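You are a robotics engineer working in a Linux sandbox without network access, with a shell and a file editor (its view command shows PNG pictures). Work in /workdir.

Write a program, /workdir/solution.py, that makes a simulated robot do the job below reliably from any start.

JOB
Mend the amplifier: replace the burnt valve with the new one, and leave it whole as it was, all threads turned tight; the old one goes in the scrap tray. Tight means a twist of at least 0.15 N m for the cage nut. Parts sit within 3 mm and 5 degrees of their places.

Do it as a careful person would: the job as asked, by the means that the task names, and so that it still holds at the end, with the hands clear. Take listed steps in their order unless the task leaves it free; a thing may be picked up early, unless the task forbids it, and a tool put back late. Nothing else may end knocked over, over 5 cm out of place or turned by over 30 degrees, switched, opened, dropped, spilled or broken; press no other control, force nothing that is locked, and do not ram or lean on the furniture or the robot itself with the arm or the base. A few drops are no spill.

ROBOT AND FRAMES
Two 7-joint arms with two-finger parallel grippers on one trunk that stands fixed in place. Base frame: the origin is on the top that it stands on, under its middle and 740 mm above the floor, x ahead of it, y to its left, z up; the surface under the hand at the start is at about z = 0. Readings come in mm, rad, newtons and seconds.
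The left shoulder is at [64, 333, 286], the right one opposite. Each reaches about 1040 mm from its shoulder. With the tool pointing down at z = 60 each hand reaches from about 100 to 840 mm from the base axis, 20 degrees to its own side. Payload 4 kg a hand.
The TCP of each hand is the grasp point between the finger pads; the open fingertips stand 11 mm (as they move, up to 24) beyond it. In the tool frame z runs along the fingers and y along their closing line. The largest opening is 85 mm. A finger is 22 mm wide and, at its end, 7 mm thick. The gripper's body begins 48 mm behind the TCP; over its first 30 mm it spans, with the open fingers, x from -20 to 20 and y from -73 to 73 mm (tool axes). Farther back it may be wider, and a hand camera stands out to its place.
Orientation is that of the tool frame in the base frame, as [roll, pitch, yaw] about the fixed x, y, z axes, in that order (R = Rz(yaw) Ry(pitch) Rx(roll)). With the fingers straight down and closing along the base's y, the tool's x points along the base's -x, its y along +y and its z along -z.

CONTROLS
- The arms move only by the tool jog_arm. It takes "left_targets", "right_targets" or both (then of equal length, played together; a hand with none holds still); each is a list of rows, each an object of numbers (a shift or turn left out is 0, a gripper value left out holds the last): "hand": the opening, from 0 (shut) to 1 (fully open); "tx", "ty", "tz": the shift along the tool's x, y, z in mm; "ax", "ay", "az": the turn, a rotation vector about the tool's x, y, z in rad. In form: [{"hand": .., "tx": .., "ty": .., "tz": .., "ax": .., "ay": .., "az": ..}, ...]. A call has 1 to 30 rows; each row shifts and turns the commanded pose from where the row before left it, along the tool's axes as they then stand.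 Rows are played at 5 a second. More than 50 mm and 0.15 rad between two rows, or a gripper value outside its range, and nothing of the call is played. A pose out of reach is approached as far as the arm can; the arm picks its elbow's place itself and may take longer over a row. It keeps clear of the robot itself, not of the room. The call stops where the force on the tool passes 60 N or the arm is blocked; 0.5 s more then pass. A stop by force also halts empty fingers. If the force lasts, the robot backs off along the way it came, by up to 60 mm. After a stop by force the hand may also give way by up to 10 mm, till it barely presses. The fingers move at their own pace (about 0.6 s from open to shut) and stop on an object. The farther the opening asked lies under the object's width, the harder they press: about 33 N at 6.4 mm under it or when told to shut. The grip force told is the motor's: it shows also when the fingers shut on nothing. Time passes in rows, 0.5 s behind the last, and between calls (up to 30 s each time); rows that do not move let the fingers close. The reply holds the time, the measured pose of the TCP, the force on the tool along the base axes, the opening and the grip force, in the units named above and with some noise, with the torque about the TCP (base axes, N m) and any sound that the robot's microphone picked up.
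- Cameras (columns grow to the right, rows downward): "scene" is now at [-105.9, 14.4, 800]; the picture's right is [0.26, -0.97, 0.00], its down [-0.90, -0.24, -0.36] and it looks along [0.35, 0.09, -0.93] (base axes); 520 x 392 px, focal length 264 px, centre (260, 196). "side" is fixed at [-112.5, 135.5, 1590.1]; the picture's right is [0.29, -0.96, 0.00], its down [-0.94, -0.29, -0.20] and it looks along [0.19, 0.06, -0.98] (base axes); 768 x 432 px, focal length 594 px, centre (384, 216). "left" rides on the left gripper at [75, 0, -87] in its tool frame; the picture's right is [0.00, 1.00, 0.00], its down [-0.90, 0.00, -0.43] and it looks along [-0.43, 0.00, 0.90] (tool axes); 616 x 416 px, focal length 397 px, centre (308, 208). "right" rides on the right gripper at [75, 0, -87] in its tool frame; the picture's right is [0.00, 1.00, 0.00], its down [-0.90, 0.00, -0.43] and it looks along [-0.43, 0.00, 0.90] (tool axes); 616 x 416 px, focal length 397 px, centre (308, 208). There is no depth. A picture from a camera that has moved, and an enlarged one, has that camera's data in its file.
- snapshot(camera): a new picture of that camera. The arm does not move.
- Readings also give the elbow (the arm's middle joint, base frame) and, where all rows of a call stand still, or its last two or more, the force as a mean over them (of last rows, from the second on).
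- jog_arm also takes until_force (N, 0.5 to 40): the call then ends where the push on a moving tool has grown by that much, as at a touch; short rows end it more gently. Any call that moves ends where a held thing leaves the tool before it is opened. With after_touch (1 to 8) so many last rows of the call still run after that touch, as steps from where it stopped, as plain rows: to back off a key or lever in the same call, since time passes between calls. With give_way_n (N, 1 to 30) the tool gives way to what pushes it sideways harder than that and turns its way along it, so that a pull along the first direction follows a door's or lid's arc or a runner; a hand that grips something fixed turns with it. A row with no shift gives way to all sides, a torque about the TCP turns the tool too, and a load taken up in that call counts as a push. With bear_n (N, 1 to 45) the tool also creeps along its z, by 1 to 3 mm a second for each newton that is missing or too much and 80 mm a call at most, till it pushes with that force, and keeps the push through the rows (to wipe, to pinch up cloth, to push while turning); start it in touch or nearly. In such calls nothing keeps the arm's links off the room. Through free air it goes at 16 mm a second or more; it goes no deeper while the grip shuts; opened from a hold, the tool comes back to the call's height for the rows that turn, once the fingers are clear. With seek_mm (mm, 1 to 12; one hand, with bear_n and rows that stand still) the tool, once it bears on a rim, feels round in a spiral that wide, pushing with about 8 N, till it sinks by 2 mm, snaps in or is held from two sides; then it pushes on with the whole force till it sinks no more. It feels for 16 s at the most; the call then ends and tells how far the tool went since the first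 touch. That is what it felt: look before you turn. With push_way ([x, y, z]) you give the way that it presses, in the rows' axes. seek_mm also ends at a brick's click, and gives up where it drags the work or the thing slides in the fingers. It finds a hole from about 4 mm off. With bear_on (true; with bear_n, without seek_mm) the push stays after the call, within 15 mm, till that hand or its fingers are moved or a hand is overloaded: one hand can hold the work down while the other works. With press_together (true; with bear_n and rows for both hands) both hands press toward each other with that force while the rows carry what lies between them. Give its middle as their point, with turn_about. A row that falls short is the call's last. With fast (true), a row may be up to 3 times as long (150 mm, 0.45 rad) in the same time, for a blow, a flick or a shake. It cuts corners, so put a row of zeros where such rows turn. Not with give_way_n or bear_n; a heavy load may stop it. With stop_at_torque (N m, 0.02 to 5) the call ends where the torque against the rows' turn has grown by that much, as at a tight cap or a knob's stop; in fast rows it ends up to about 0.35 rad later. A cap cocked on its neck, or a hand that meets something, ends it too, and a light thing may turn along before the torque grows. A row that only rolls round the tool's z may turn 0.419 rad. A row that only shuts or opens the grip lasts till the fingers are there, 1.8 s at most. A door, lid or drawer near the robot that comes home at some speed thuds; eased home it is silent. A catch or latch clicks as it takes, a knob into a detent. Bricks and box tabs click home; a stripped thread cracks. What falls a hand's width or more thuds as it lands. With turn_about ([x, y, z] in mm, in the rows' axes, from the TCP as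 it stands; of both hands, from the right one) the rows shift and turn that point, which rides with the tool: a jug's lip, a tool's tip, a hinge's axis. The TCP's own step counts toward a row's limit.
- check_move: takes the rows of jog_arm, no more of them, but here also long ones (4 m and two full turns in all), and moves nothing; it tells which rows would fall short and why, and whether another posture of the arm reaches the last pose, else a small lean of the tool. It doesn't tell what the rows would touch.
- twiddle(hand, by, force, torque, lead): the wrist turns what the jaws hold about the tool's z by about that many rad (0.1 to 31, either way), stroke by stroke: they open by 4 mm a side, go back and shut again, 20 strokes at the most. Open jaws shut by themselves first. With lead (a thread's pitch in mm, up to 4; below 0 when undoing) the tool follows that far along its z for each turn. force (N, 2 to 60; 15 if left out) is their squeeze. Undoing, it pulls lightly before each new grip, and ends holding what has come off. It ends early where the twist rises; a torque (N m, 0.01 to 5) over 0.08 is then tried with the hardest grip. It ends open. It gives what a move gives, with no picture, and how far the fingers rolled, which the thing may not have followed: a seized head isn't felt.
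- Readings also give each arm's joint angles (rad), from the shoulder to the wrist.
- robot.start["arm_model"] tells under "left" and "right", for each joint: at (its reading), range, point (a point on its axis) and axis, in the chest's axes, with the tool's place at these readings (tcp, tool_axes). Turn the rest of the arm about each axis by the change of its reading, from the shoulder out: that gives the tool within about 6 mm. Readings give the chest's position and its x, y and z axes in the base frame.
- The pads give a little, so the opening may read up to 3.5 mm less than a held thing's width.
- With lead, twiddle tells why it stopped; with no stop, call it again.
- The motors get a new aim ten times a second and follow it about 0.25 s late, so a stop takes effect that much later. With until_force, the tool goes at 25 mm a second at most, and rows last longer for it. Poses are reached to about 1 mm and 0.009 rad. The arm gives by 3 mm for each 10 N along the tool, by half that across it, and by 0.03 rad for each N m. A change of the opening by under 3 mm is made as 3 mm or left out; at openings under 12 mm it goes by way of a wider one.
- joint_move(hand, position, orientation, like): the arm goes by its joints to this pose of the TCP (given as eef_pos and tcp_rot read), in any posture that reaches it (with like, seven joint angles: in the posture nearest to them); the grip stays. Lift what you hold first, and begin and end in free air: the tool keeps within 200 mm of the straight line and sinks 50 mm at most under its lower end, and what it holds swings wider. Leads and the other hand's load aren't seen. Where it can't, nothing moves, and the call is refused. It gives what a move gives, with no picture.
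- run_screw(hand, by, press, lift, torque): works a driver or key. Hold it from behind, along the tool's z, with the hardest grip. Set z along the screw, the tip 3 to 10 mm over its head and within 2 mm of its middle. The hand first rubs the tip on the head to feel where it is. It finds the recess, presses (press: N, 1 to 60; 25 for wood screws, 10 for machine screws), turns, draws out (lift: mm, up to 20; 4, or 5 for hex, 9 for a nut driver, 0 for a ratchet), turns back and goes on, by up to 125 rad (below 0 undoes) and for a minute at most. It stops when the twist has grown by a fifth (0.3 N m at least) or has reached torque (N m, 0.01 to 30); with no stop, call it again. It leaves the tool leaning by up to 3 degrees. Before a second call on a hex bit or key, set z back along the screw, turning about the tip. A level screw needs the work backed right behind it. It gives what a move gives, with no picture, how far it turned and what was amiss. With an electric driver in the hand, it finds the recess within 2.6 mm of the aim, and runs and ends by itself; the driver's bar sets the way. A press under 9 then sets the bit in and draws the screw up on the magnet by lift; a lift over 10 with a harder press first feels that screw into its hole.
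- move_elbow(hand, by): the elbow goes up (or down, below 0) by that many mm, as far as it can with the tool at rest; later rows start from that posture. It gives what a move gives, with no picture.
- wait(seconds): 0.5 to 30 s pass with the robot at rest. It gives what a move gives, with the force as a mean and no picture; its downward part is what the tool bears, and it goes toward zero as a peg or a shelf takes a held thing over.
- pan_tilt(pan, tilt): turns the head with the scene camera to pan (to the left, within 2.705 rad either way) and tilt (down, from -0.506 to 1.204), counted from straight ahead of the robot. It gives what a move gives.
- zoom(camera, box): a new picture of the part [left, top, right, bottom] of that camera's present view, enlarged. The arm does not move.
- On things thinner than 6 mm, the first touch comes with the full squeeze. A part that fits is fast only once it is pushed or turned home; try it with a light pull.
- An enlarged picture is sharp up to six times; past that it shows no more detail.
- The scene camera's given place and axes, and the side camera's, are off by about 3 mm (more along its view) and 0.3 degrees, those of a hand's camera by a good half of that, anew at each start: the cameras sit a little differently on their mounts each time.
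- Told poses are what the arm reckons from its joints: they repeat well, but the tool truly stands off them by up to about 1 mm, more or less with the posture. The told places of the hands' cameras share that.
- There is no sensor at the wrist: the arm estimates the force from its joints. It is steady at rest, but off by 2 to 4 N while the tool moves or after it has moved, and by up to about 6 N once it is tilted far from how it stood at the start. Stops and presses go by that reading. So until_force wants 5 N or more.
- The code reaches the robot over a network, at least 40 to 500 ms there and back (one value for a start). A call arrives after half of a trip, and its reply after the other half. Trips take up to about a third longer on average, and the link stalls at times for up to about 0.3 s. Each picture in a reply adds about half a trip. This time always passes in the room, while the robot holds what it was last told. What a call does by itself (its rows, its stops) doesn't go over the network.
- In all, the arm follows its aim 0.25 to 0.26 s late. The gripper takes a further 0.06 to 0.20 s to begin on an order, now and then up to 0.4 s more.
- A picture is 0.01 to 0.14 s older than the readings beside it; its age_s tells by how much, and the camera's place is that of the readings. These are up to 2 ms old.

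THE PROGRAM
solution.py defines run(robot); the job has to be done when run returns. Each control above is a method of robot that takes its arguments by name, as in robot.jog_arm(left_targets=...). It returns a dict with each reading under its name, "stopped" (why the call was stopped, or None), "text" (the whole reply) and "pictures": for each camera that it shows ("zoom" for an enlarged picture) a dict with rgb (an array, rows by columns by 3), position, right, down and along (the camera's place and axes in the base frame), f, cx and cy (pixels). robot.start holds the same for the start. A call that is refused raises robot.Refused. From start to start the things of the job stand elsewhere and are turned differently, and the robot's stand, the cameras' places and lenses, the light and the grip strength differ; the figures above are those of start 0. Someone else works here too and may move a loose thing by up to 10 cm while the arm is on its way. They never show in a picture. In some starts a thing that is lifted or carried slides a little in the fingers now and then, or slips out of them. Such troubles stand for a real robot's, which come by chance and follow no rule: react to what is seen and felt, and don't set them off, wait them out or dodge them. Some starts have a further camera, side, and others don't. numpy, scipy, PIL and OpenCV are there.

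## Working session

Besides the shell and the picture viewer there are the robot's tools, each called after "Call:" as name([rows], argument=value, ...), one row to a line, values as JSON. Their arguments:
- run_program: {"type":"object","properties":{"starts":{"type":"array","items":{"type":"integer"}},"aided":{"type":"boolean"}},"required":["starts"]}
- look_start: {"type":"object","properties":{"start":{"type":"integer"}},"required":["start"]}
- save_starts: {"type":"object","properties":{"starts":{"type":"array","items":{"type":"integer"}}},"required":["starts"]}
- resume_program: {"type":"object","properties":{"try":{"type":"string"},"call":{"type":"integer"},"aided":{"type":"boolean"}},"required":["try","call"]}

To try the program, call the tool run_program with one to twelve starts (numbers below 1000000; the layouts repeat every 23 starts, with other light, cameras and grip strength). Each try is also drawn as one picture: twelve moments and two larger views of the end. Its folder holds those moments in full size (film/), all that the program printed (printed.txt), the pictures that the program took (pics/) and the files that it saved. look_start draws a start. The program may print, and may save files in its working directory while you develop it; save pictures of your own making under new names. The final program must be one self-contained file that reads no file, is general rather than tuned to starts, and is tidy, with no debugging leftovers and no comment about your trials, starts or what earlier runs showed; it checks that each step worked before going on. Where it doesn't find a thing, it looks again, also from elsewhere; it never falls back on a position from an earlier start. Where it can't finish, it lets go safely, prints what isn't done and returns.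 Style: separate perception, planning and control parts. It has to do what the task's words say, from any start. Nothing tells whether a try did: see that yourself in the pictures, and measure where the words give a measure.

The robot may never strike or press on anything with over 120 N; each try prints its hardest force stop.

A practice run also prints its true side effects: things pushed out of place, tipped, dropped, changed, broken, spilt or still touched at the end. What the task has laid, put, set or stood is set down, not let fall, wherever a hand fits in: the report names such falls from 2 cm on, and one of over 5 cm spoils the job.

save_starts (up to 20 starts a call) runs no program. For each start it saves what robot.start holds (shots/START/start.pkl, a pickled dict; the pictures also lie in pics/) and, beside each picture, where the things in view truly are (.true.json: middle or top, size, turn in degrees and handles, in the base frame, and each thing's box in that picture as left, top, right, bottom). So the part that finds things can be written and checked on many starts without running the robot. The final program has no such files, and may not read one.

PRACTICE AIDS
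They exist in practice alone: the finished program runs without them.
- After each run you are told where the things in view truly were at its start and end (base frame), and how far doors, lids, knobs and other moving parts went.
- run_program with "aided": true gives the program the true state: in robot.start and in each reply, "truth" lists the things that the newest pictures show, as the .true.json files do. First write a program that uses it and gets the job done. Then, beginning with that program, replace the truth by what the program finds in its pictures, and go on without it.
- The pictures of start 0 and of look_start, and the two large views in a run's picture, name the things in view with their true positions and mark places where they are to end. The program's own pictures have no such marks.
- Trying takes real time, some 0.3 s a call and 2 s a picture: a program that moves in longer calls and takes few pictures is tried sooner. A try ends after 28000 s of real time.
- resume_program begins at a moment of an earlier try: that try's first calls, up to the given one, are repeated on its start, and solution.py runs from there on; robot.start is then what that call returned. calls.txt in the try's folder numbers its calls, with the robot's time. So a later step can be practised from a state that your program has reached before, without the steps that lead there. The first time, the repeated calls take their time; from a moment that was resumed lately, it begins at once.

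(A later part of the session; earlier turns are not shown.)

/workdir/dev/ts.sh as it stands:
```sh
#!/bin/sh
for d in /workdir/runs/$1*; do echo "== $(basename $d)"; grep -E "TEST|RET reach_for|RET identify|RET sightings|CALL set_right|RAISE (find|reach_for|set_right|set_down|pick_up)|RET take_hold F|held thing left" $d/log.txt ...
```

Call:
run_program(starts=[0,1,2,3,4,5,6,7,8,9], aided=true)

```text
start 0: the program ran to its end; ended at 722 s after 260 calls; force stops 0; side effects: none; picture: runs/043_start0/film.png
truly, at the start (base frame, mm): amplifier chassis middle [186.0, 109.0, 94.0], turned -88.0 degrees; valve cage middle [143.0, 107.0, 128.0], turned -88.0 degrees; new valve middle [175.0, -76.0, 55.0], turned -180.0 degrees; cage nut middle [139.0, 203.0, 184.0], turned -88.0 degrees; cage nut middle [146.0, 11.0, 184.0], turned -88.0 degrees; scrap tray top [30.0, -151.0, 2.0], turned -95.0 degrees
truly, at the end (base frame, mm): amplifier chassis middle [186.0, 109.0, 94.0], turned -88.0 degrees; valve clamp middle [143.0, 107.0, 154.0], turned -88.0 degrees; valve cage middle [325.0, 29.0, 70.0], turned -88.0 degrees; good valve middle [142.0, 135.0, 102.0], turned -88.0 degrees; new valve middle [175.0, -76.0, 55.0], turned -180.0 degrees; clamp cap middle [141.0, 171.0, 155.0], turned -88.0 degrees; clamp cap middle [145.0, 43.0, 155.0], turned -88.0 degrees; cage nut middle [367.0, -199.0, 8.0], turned 127.0 degrees; cage nut middle [471.0, -244.0, 8.0], turned 20.0 degrees; burnt valve middle [144.0, 79.0, 102.0], turned -88.0 degrees; scrap tray top [30.0, -151.0, 2.0], turned -95.0 degrees; valve stand middle [175.0, -106.0, 11.0], turned -90.0 degrees; amplifier leaflet middle [426.0, 497.0, 133.0], turned -105.0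 degrees; scrap tray middle [30.0, -151.0, 18.0], turned -95.0 degrees
Stopped: the cage was not found. Not done: take off a cage; take off a clamp cap; take off a clamp cap; take off a clamp; put the burnt valve in the scrap tray; plug in the new valve; put back a clamp; put back a clamp cap; put back a clamp cap; put back a cage; put back a cage nut; put back a cage nut.

start 1: the program ran to its end; ended at 1155 s after 570 calls; force stops 0; side effects: none; picture: runs/043_start1/film.png
truly, at the start (base frame, mm): amplifier chassis middle [240.0, 167.0, 94.0], turned -93.0 degrees; valve cage middle [197.0, 170.0, 128.0], turned -93.0 degrees; new valve middle [244.0, -89.0, 55.0], turned -171.0 degrees; cage nut middle [203.0, 266.0, 184.0], turned -93.0 degrees; cage nut middle [192.0, 74.0, 184.0], turned -93.0 degrees; burnt valve middle [196.0, 142.0, 102.0], turned -93.0 degrees; scrap tray top [56.0, -156.0, 2.0], turned -108.0 degrees; valve stand middle [249.0, -118.0, 11.0], turned -81.0 degrees
truly, at the end (base frame, mm): amplifier chassis middle [240.0, 167.0, 94.0], turned -93.0 degrees; valve cage middle [197.0, 171.0, 128.0], turned -93.0 degrees; good valve middle [199.0, 198.0, 102.0], turned -93.0 degrees; new valve middle [196.0, 142.0, 102.0], turned -173.0 degrees; clamp cap middle [194.0, 106.0, 155.0], turned -94.0 degrees; cage nut middle [203.0, 266.0, 183.0], turned 74.0 degrees; cage nut middle [192.0, 74.0, 183.0], turned 3.0 degrees; burnt valve middle [53.0, -151.0, 19.0], turned -113.0 degrees; scrap tray top [55.0, -158.0, 2.0], turned -108.0 degrees; valve stand middle [249.0, -119.0, 11.0], turned -80.0 degrees; scrap tray middle [55.0, -158.0, 18.0], turned -108.0 degrees
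The amplifier is mended.

start 2: the program ran to its end; ended at 376 s after 147 calls; force stops 0; side effects: amp cage is still touched; picture: runs/043_start2/film.png
truly, at the start (base frame, mm): amplifier chassis middle [229.0, 157.0, 94.0], turned -97.0 degrees; valve cage middle [186.0, 162.0, 128.0], turned -97.0 degrees; new valve middle [313.0, -66.0, 55.0], turned 156.0 degrees; cage nut middle [197.0, 257.0, 184.0], turned -97.0 degrees; cage nut middle [175.0, 67.0, 184.0], turned -97.0 degrees; scrap tray top [137.0, -133.0, 2.0], turned -67.0 degrees; valve stand middle [301.0, -93.0, 11.0], turned -114.0 degrees
truly, at the end (base frame, mm): amplifier chassis middle [229.0, 157.0, 94.0], turned -97.0 degrees; valve clamp middle [186.0, 162.0, 154.0], turned -97.0 degrees; valve cage middle [550.0, -30.0, 155.0], turned -90.0 degrees; good valve middle [190.0, 190.0, 102.0], turned -97.0 degrees; new valve middle [313.0, -66.0, 55.0], turned 156.0 degrees; clamp cap middle [194.0, 226.0, 155.0], turned -97.0 degrees; clamp cap middle [179.0, 99.0, 155.0], turned -97.0 degrees; cage nut middle [328.0, -225.0, 8.0], turned 89.0 degrees; cage nut middle [475.0, -243.0, 8.0], turned 18.0 degrees; burnt valve middle [183.0, 134.0, 102.0], turned -97.0 degrees; scrap tray top [137.0, -133.0, 2.0], turned -67.0 degrees; valve stand middle [301.0, -93.0, 11.0], turned -114.0 degrees; scrap tray middle [137.0, -133.0, 18.0], turned -67.0 degrees; amplifier leaflet middle [490.0, 528.0, 133.0], turned -91.0 degrees
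Stopped: there is no room on the table for the cage. Not done: take off a cage; take off a clamp cap; take off a clamp cap; take off a clamp; put the burnt valve in the scrap tray; plug in the new valve; put back a clamp; put back a clamp cap; put back a clamp cap; put back a cage; put back a cage nut; put back a cage nut.
The hand could not be withdrawn: there is no room on the table for the cage.

start 3: the program ran to its end; ended at 2959 s after 1037 calls; force stops 0; side effects: none; picture: runs/043_start3/film.png
truly, at the start (base frame, mm): amplifier chassis middle [219.0, 158.0, 94.0], turned -91.0 degrees; valve cage middle [176.0, 158.0, 128.0], turned -91.0 degrees; good valve middle [176.0, 186.0, 102.0], turned -91.0 degrees; new valve middle [317.0, -95.0, 55.0], turned -150.0 degrees; cage nut middle [177.0, 254.0, 184.0], turned -91.0 degrees; cage nut middle [174.0, 62.0, 184.0], turned -91.0 degrees; burnt valve middle [175.0, 130.0, 102.0], turned -91.0 degrees; scrap tray top [154.0, -98.0, 2.0], turned -108.0 degrees
truly, at the end (base frame, mm): amplifier chassis middle [219.0, 157.0, 94.0], turned -91.0 degrees; valve cage middle [175.0, 159.0, 128.0], turned -91.0 degrees; good valve middle [176.0, 186.0, 102.0], turned -91.0 degrees; new valve middle [54.0, 163.0, 15.0], turned -44.0 degrees; cage nut middle [177.0, 254.0, 183.0], turned 75.0 degrees; cage nut middle [174.0, 62.0, 183.0], turned 3.0 degrees; burnt valve middle [175.0, 130.0, 102.0], turned -151.0 degrees; scrap tray top [150.0, -97.0, 2.0], turned -107.0 degrees; valve stand middle [325.0, -108.0, 11.0], turned -59.0 degrees; scrap tray middle [150.0, -97.0, 18.0], turned -107.0 degrees
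The amplifier is mended.

start 4: the program ran to its end; ended at 555 s after 252 calls; force stops 0; side effects: none; picture: runs/043_start4/film.png
truly, at the start (base frame, mm): amplifier chassis middle [236.0, 142.0, 94.0], turned -86.0 degrees; valve cage middle [193.0, 139.0, 128.0], turned -86.0 degrees; good valve middle [191.0, 167.0, 102.0], turned -86.0 degrees; new valve middle [208.0, -51.0, 55.0], turned -142.0 degrees; cage nut middle [186.0, 235.0, 184.0], turned -86.0 degrees; cage nut middle [200.0, 43.0, 184.0], turned -86.0 degrees; burnt valve middle [195.0, 111.0, 102.0], turned -86.0 degrees; scrap tray top [40.0, -165.0, 2.0], turned -66.0 degrees; amplifier leaflet middle [479.0, 481.0, 133.0], turned -89.0 degrees; valve stand middle [226.0, -74.0, 11.0], turned -52.0 degrees
truly, at the end (base frame, mm): amplifier chassis middle [236.0, 142.0, 94.0], turned -86.0 degrees; valve clamp middle [239.0, 138.0, 64.0], turned -79.0 degrees; valve cage middle [485.0, -28.0, 73.0], turned -90.0 degrees; good valve middle [191.0, 167.0, 102.0], turned -86.0 degrees; new valve middle [208.0, -51.0, 55.0], turned -142.0 degrees; clamp cap middle [329.0, -260.0, 9.0], turned -88.0 degrees; clamp cap middle [470.0, -310.0, 9.0], turned -90.0 degrees; cage nut middle [365.0, -199.0, 8.0], turned 89.0 degrees; cage nut middle [471.0, -244.0, 8.0], turned 19.0 degrees; burnt valve middle [195.0, 111.0, 102.0], turned -86.0 degrees; scrap tray top [40.0, -165.0, 2.0], turned -66.0 degrees; valve stand middle [226.0, -74.0, 11.0], turned -52.0 degrees; scrap tray middle [40.0, -165.0, 18.0], turned -66.0 degrees; amplifier leaflet middle [479.0, 481.0, 133.0], turned -89.0 degrees
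Stopped: the clamp was not found. Not done: take off a clamp; put the burnt valve in the scrap tray; plug in the new valve; put back a clamp; put back a clamp cap; put back a clamp cap; put back a cage; put back a cage nut; put back a cage nut.

start 5: the program ran to its end; ended at 441 s after 177 calls; force stops 0; side effects: none; picture: runs/043_start5/film.png
truly, at the start (base frame, mm): amplifier chassis middle [249.0, 149.0, 94.0], turned -102.0 degrees; valve cage middle [207.0, 158.0, 128.0], turned -102.0 degrees; new valve middle [260.0, -56.0, 55.0], turned -159.0 degrees; cage nut middle [227.0, 252.0, 184.0], turned -102.0 degrees; cage nut middle [187.0, 64.0, 184.0], turned -102.0 degrees; scrap tray top [72.0, -178.0, 2.0], turned -101.0 degrees; valve stand middle [270.0, -84.0, 11.0], turned -69.0 degrees; amplifier leaflet middle [500.0, 464.0, 133.0], turned -91.0 degrees
truly, at the end (base frame, mm): amplifier chassis middle [249.0, 149.0, 94.0], turned -102.0 degrees; valve clamp middle [246.0, 133.0, 66.0], turned -98.0 degrees; valve cage middle [485.0, -32.0, 73.0], turned -90.0 degrees; good valve middle [213.0, 186.0, 102.0], turned -102.0 degrees; new valve middle [260.0, -56.0, 55.0], turned -159.0 degrees; clamp cap middle [330.0, -261.0, 9.0], turned -90.0 degrees; clamp cap middle [469.0, -312.0, 9.0], turned -90.0 degrees; cage nut middle [365.0, -202.0, 8.0], turned 56.0 degrees; cage nut middle [470.0, -244.0, 8.0], turned -17.0 degrees; burnt valve middle [201.0, 131.0, 102.0], turned -102.0 degrees; scrap tray top [72.0, -178.0, 2.0], turned -101.0 degrees; valve stand middle [270.0, -84.0, 11.0], turned -69.0 degrees; scrap tray middle [72.0, -178.0, 18.0], turned -101.0 degrees
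Stopped: the clamp lies where the hand cannot get at it. Not done: take off a clamp; put the burnt valve in the scrap tray; plug in the new valve; put back a clamp; put back a clamp cap; put back a clamp cap; put back a cage; put back a cage nut; put back a cage nut.

start 6: the program ran to its end; ended at 472 s after 161 calls; force stops 0; side effects: none; picture: runs/043_start6/film.png
truly, at the start (base frame, mm): amplifier chassis middle [236.0, 134.0, 94.0], turned -68.0 degrees; valve cage middle [196.0, 118.0, 128.0], turned -68.0 degrees; new valve middle [271.0, -79.0, 55.0], turned 152.0 degrees; cage nut middle [160.0, 207.0, 184.0], turned -68.0 degrees; cage nut middle [232.0, 29.0, 184.0], turned -68.0 degrees; scrap tray top [64.0, -166.0, 2.0], turned -59.0 degrees; amplifier leaflet middle [465.0, 556.0, 133.0], turned -77.0 degrees; valve stand middle [257.0, -105.0, 11.0], turned -118.0 degrees
truly, at the end (base frame, mm): amplifier chassis middle [236.0, 134.0, 94.0], turned -68.0 degrees; valve clamp middle [196.0, 118.0, 154.0], turned -68.0 degrees; valve cage middle [525.0, 79.0, 34.0], turned -89.0 degrees; good valve middle [185.0, 144.0, 102.0], turned -68.0 degrees; new valve middle [271.0, -79.0, 55.0], turned 152.0 degrees; cage nut middle [377.0, -199.0, 8.0], turned 126.0 degrees; cage nut middle [469.0, -246.0, 8.0], turned 19.0 degrees; burnt valve middle [206.0, 92.0, 102.0], turned -68.0 degrees; scrap tray top [64.0, -166.0, 2.0], turned -59.0 degrees; valve stand middle [257.0, -105.0, 11.0], turned -118.0 degrees; scrap tray middle [64.0, -166.0, 18.0], turned -59.0 degrees; amplifier leaflet middle [465.0, 556.0, 133.0], turned -77.0 degrees
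Stopped: the cage was not found. Not done: take off a cage; take off a clamp cap; take off a clamp cap; take off a clamp; put the burnt valve in the scrap tray; plug in the new valve; put back a clamp; put back a clamp cap; put back a clamp cap; put back a cage; put back a cage nut; put back a cage nut.

start 7: the program ran to its end; ended at 540 s after 190 calls; force stops 0; side effects: none; picture: runs/043_start7/film.png
truly, at the start (base frame, mm): amplifier chassis middle [181.0, 73.0, 94.0], turned -92.0 degrees; valve cage middle [138.0, 75.0, 128.0], turned -92.0 degrees; good valve middle [139.0, 103.0, 102.0], turned -92.0 degrees; new valve middle [208.0, -220.0, 55.0], turned 165.0 degrees; cage nut middle [141.0, 171.0, 184.0], turned -92.0 degrees; cage nut middle [135.0, -21.0, 184.0], turned -92.0 degrees; burnt valve middle [137.0, 47.0, 102.0], turned -92.0 degrees; scrap tray top [30.0, -180.0, 2.0], turned -93.0 degrees; amplifier leaflet middle [414.0, 362.0, 133.0], turned -93.0 degrees
truly, at the end (base frame, mm): amplifier chassis middle [181.0, 73.0, 94.0], turned -92.0 degrees; valve clamp middle [183.0, 3.0, 66.0], turned -91.0 degrees; valve cage middle [480.0, -29.0, 73.0], turned -90.0 degrees; good valve middle [139.0, 103.0, 102.0], turned -92.0 degrees; new valve middle [208.0, -220.0, 55.0], turned 165.0 degrees; clamp cap middle [331.0, -264.0, 9.0], turned -71.0 degrees; clamp cap middle [470.0, -310.0, 9.0], turned -90.0 degrees; cage nut middle [361.0, -203.0, 8.0], turned 126.0 degrees; cage nut middle [469.0, -245.0, 8.0], turned 20.0 degrees; burnt valve middle [137.0, 47.0, 102.0], turned -92.0 degrees; scrap tray top [30.0, -180.0, 2.0], turned -93.0 degrees; valve stand middle [200.0, -249.0, 11.0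], turned -105.0 degrees; scrap tray middle [30.0, -180.0, 18.0], turned -93.0 degrees; amplifier leaflet middle [414.0, 362.0, 133.0], turned -93.0 degrees
Stopped: the clamp lies where the hand cannot get at it. Not done: take off a clamp; put the burnt valve in the scrap tray; plug in the new valve; put back a clamp; put back a clamp cap; put back a clamp cap; put back a cage; put back a cage nut; put back a cage nut.

start 8: the program ran to its end; ended at 672 s after 319 calls; force stops 0; side effects: none; picture: runs/043_start8/film.png
truly, at the start (base frame, mm): amplifier chassis middle [182.0, 115.0, 94.0], turned -98.0 degrees; valve cage middle [139.0, 121.0, 128.0], turned -98.0 degrees; new valve middle [249.0, -175.0, 55.0], turned -175.0 degrees; cage nut middle [152.0, 217.0, 184.0], turned -98.0 degrees; cage nut middle [126.0, 26.0, 184.0], turned -98.0 degrees; scrap tray top [75.0, -175.0, 2.0], turned -98.0 degrees
truly, at the end (base frame, mm): amplifier chassis middle [182.0, 115.0, 94.0], turned -98.0 degrees; valve clamp middle [257.0, -45.0, 11.0], turned -152.0 degrees; valve cage middle [485.0, -28.0, 73.0], turned -90.0 degrees; good valve middle [143.0, 149.0, 102.0], turned -98.0 degrees; new valve middle [135.0, 94.0, 102.0], turned 177.0 degrees; clamp cap middle [525.0, -285.0, 9.0], turned -89.0 degrees; clamp cap middle [470.0, -309.0, 9.0], turned -90.0 degrees; cage nut middle [371.0, -198.0, 8.0], turned 89.0 degrees; cage nut middle [470.0, -245.0, 8.0], turned 19.0 degrees; burnt valve middle [81.0, -167.0, 19.0], turned -123.0 degrees; scrap tray top [75.0, -175.0, 2.0], turned -98.0 degrees; valve stand middle [251.0, -205.0, 11.0], turned -85.0 degrees; scrap tray middle [75.0, -175.0, 18.0], turned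 -98.0 degrees; amplifier leaflet middle [454.0, 482.0, 133.0], turned -84.0 degrees
Stopped: the clamp lies where the hand cannot get at it. Not done: put back a clamp; put back a clamp cap; put back a clamp cap; put back a cage; put back a cage nut; put back a cage nut.

start 9: the program ran to its end; ended at 1054 s after 511 calls; force stops 0; side effects: none; picture: runs/043_start9/film.png
truly, at the start (base frame, mm): amplifier chassis middle [200.0, 134.0, 94.0], turned -91.0 degrees; valve cage middle [157.0, 135.0, 128.0], turned -91.0 degrees; new valve middle [338.0, -61.0, 55.0], turned 180.0 degrees; cage nut middle [159.0, 231.0, 184.0], turned -91.0 degrees; cage nut middle [155.0, 39.0, 184.0], turned -91.0 degrees; scrap tray top [53.0, -153.0, 2.0], turned -82.0 degrees; valve stand middle [338.0, -91.0, 11.0], turned -90.0 degrees
truly, at the end (base frame, mm): amplifier chassis middle [200.0, 134.0, 94.0], turned -91.0 degrees; valve cage middle [157.0, 136.0, 127.0], turned -91.0 degrees; new valve middle [157.0, 107.0, 102.0], turned 179.0 degrees; cage nut middle [159.0, 231.0, 183.0], turned 73.0 degrees; cage nut middle [155.0, 39.0, 183.0], turned 0.0 degrees; burnt valve middle [58.0, -153.0, 19.0], turned -114.0 degrees; scrap tray top [53.0, -153.0, 2.0], turned -82.0 degrees; valve stand middle [338.0, -91.0, 11.0], turned -90.0 degrees; scrap tray middle [53.0, -153.0, 18.0], turned -82.0 degrees; amplifier leaflet middle [444.0, 459.0, 133.0], turned -81.0 degrees
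The amplifier is mended.
```

```bash
cd /workdir/dev; ./ts.sh 043 | cut -c1-900
```

```text
== 043_start0
drop cage off row 11 at [379.7 11.4 285.9] [] RAISE set_down Dropped  S L  [10.3 0 70 85 79.8 0 0 9.6]  SR s  s  s  s  S L  [91.9 0 8.8 18.8 11.5 0 0 11.5]  S L  [91.4 0 8.8 18.8 12 0 0 -3 ]  S L  [ 92 0 8.8 18.8 13.1 0 0 -18.1]  S L  [ 91.4 0 8.8 18.8 12.3 0 0 -33 ]  s  s  s  s  s  s  S l  S l  S l  s  RAISE find Unfinished the cage was not found RAISE pick_up Unfinished the cage was not found 
== 043_start1
drop clamp off row 5 at [272.3 -10 213.6] ['heard: pop', 'heard: pop'] RAISE set_down Dropped  S L  [10 0 6.8 28 26.8 0 0 9.6]  [90 0 29 46 37 0 0 12]  [89.8 0 6.8 28 33.1 0 0 12 ]  drop clamp in row 7 at [ 310.6 -106.9 122.5] ['heard: snap'] S L  [73.4 0 6.8 16.8 8.7 0 0 8.2]  S L  [90 0 16 35 67.9 0 0 12 ]  [90 0 16 35 42.1 0 0 12 ]  [89.4 0 8.8 40 86.6 0 0 12 ]  drop cage in row 7 at [328.8 77.4 309.2] ['heard: snap', 'heard: thud'] S L  [85.3 0 8.8 40 19.5 0 0 11.9]  [90 0 23.8 48 44.5 0 0 12 ]  [ 90 0 23.8 48 101.4 0 0 12 ]  
== 043_start2
drop cage off row 4 at [285.7 97.5 328.6] [] RAISE set_down Dropped  S L  [167.3 0 70 85 55.9 0 0 9.7]  SR RAISE set_down Unfinished there is no room on the table for the cage RAISE set_right Unfinished there is no room on the table for the cage RAISE pick_up Unfinished there is no room on the table for the cage 
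== 043_start3
drop cage off row 5 at [285.6 97.1 335.7] [] RAISE set_down Dropped  s  s  S L  [ 4.8 0 70 85 15.9 0 0 9.4]  SR S L  [87.9 0 8.8 40 40.3 0 0 11.9]  drop clamp off row 11 at [ 324.7 -167.2 143.8] ['heard: pop', 'heard: pop'] RAISE set_down Dropped  S L  [ 75.2 0 6.8 16.8 0.5 0 0 -17.7]  [90 0 29 46 37 0 0 12]  SLIP l  S l  L  [41.4 0 29 39 13.2 0 90 -7.5]  l  S l  L  [221.7 0 29 39 25.2 0 90 -10 ]  l  S l  L  [ 41.7 0 29 39 13.2 0 90 -22.4]  L  L  [221.8 0 29 39 25 0 90 -25 ]  L  L  [ 42 0 29 39 13.2 0 90 -37.4]  l  S l  S l  l  S L  [221.6 0 29 39 25.3 0 90 -39.9]  L  L  [ 41.6 0 29 39 13.2 0 90 -52.5]  L  L  [222 0 29 39 24.8 0 90 -55 ]  L  l  S l  l  S l  L  [156.1 0 29 39 10.4 0 90 -9.6]  SR L  l  s  s  s  s  s  s  s  s  S l  l  S L  [ 89.6 65 29 39 36.8 -25 0 4.5]  [90.2 0 6.8 28 29.3 0 0 12 ]  [90 0 16 35 39.4 0 0 12 ]  [90 0 16 35 58.9 0 0 12 ]  [89.9 0 8.8 40 65.9 0 0 12 ]  S L  [
== 043_start4
drop cage off row 3 at [265.8 96.9 354.9] [] RAISE set_down Dropped  S L  [ 4.3 0 70 85 15.8 0 0 9.4]  SR S L  [90.2 0 8.8 40 93.6 0 0 12 ]  drop clamp off row 1 at [227 61.3 234.7] ['heard: pop', 'heard: pop'] RAISE set_down Dropped  S l  S l  s  s  s  s  s  s  s  s  RAISE find Unfinished the clamp was not found RAISE pick_up Unfinished the clamp was not found 
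== 043_start5
drop clamp off row 1 at [240.5 78.7 233.9] ['heard: pop', 'heard: pop'] RAISE set_down Dropped  S L  RAISE reach_for Unreachable the clamp lies where the hand cannot get at it RAISE pick_up Unreachable the clamp lies where the hand cannot get at it 
== 043_start6
drop cage off row 10 at [420 7.6 286.8] [] RAISE set_down Dropped  S l  s  S l  s  s  s  s  s  s  s  RAISE find Unfinished the cage was not found RAISE pick_up Unfinished the cage was not found 
== 043_start7
drop clamp off row 3 at [215.8 -44.1 209.5] ['heard: pop', 'heard: thud'] RAISE set_down Dropped  S L  RAISE reach_for Unreachable the clamp lies where the hand cannot get at it RAISE pick_up Unreachable the clamp lies where the hand cannot get at it 
== 043_start8
drop cage off row 1 at [165.5 107.3 354.8] [] RAISE set_down Dropped  s  s  s  s  s  s  s  s  s  S L  [82.4 -0.3 8.8 40 17.1 0 0 6.8]  SR [90.1 0 8.8 40 72.3 0 0 12 ]  drop clamp off row 8 at [ 270.6 -104.5 166.9] ['heard: pop', 'heard: pop'] RAISE set_down Dropped  S L  RAISE reach_for Unreachable the clamp lies where the hand cannot get at it RAISE pick_up Unreachable the clamp lies where the hand cannot get at it [90 0 29 46 37 0 0 12]  RAISE reach_for Unreachable the clamp lies where the hand cannot get at it RAISE pick_up Unreachable the clamp lies where the hand cannot get at it 
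== 043_start9
[90 0 29 46 37 0 0 12]  [90 0 6.8 28 34.8 0 0 12 ]  S L  [90 0 6.8 28 35.1 0 0 -3 ]  S L  [ 90 0 6.8 28 35.3 0 0 -18 ]  S L  [ 90 0 6.8 28 35.8 0 0 -33 ]  [90 0 16 35 17.6 0 0 12 ]  [90 0 16 35 39.1 0 0 12 ]  [89.8 0 8.8 40 72 0 0 12 ]  [90 0 23.8 48 59.5 0 0 12 ]  [90 0 23.8 48 91.6 0 0 12 ]  
```

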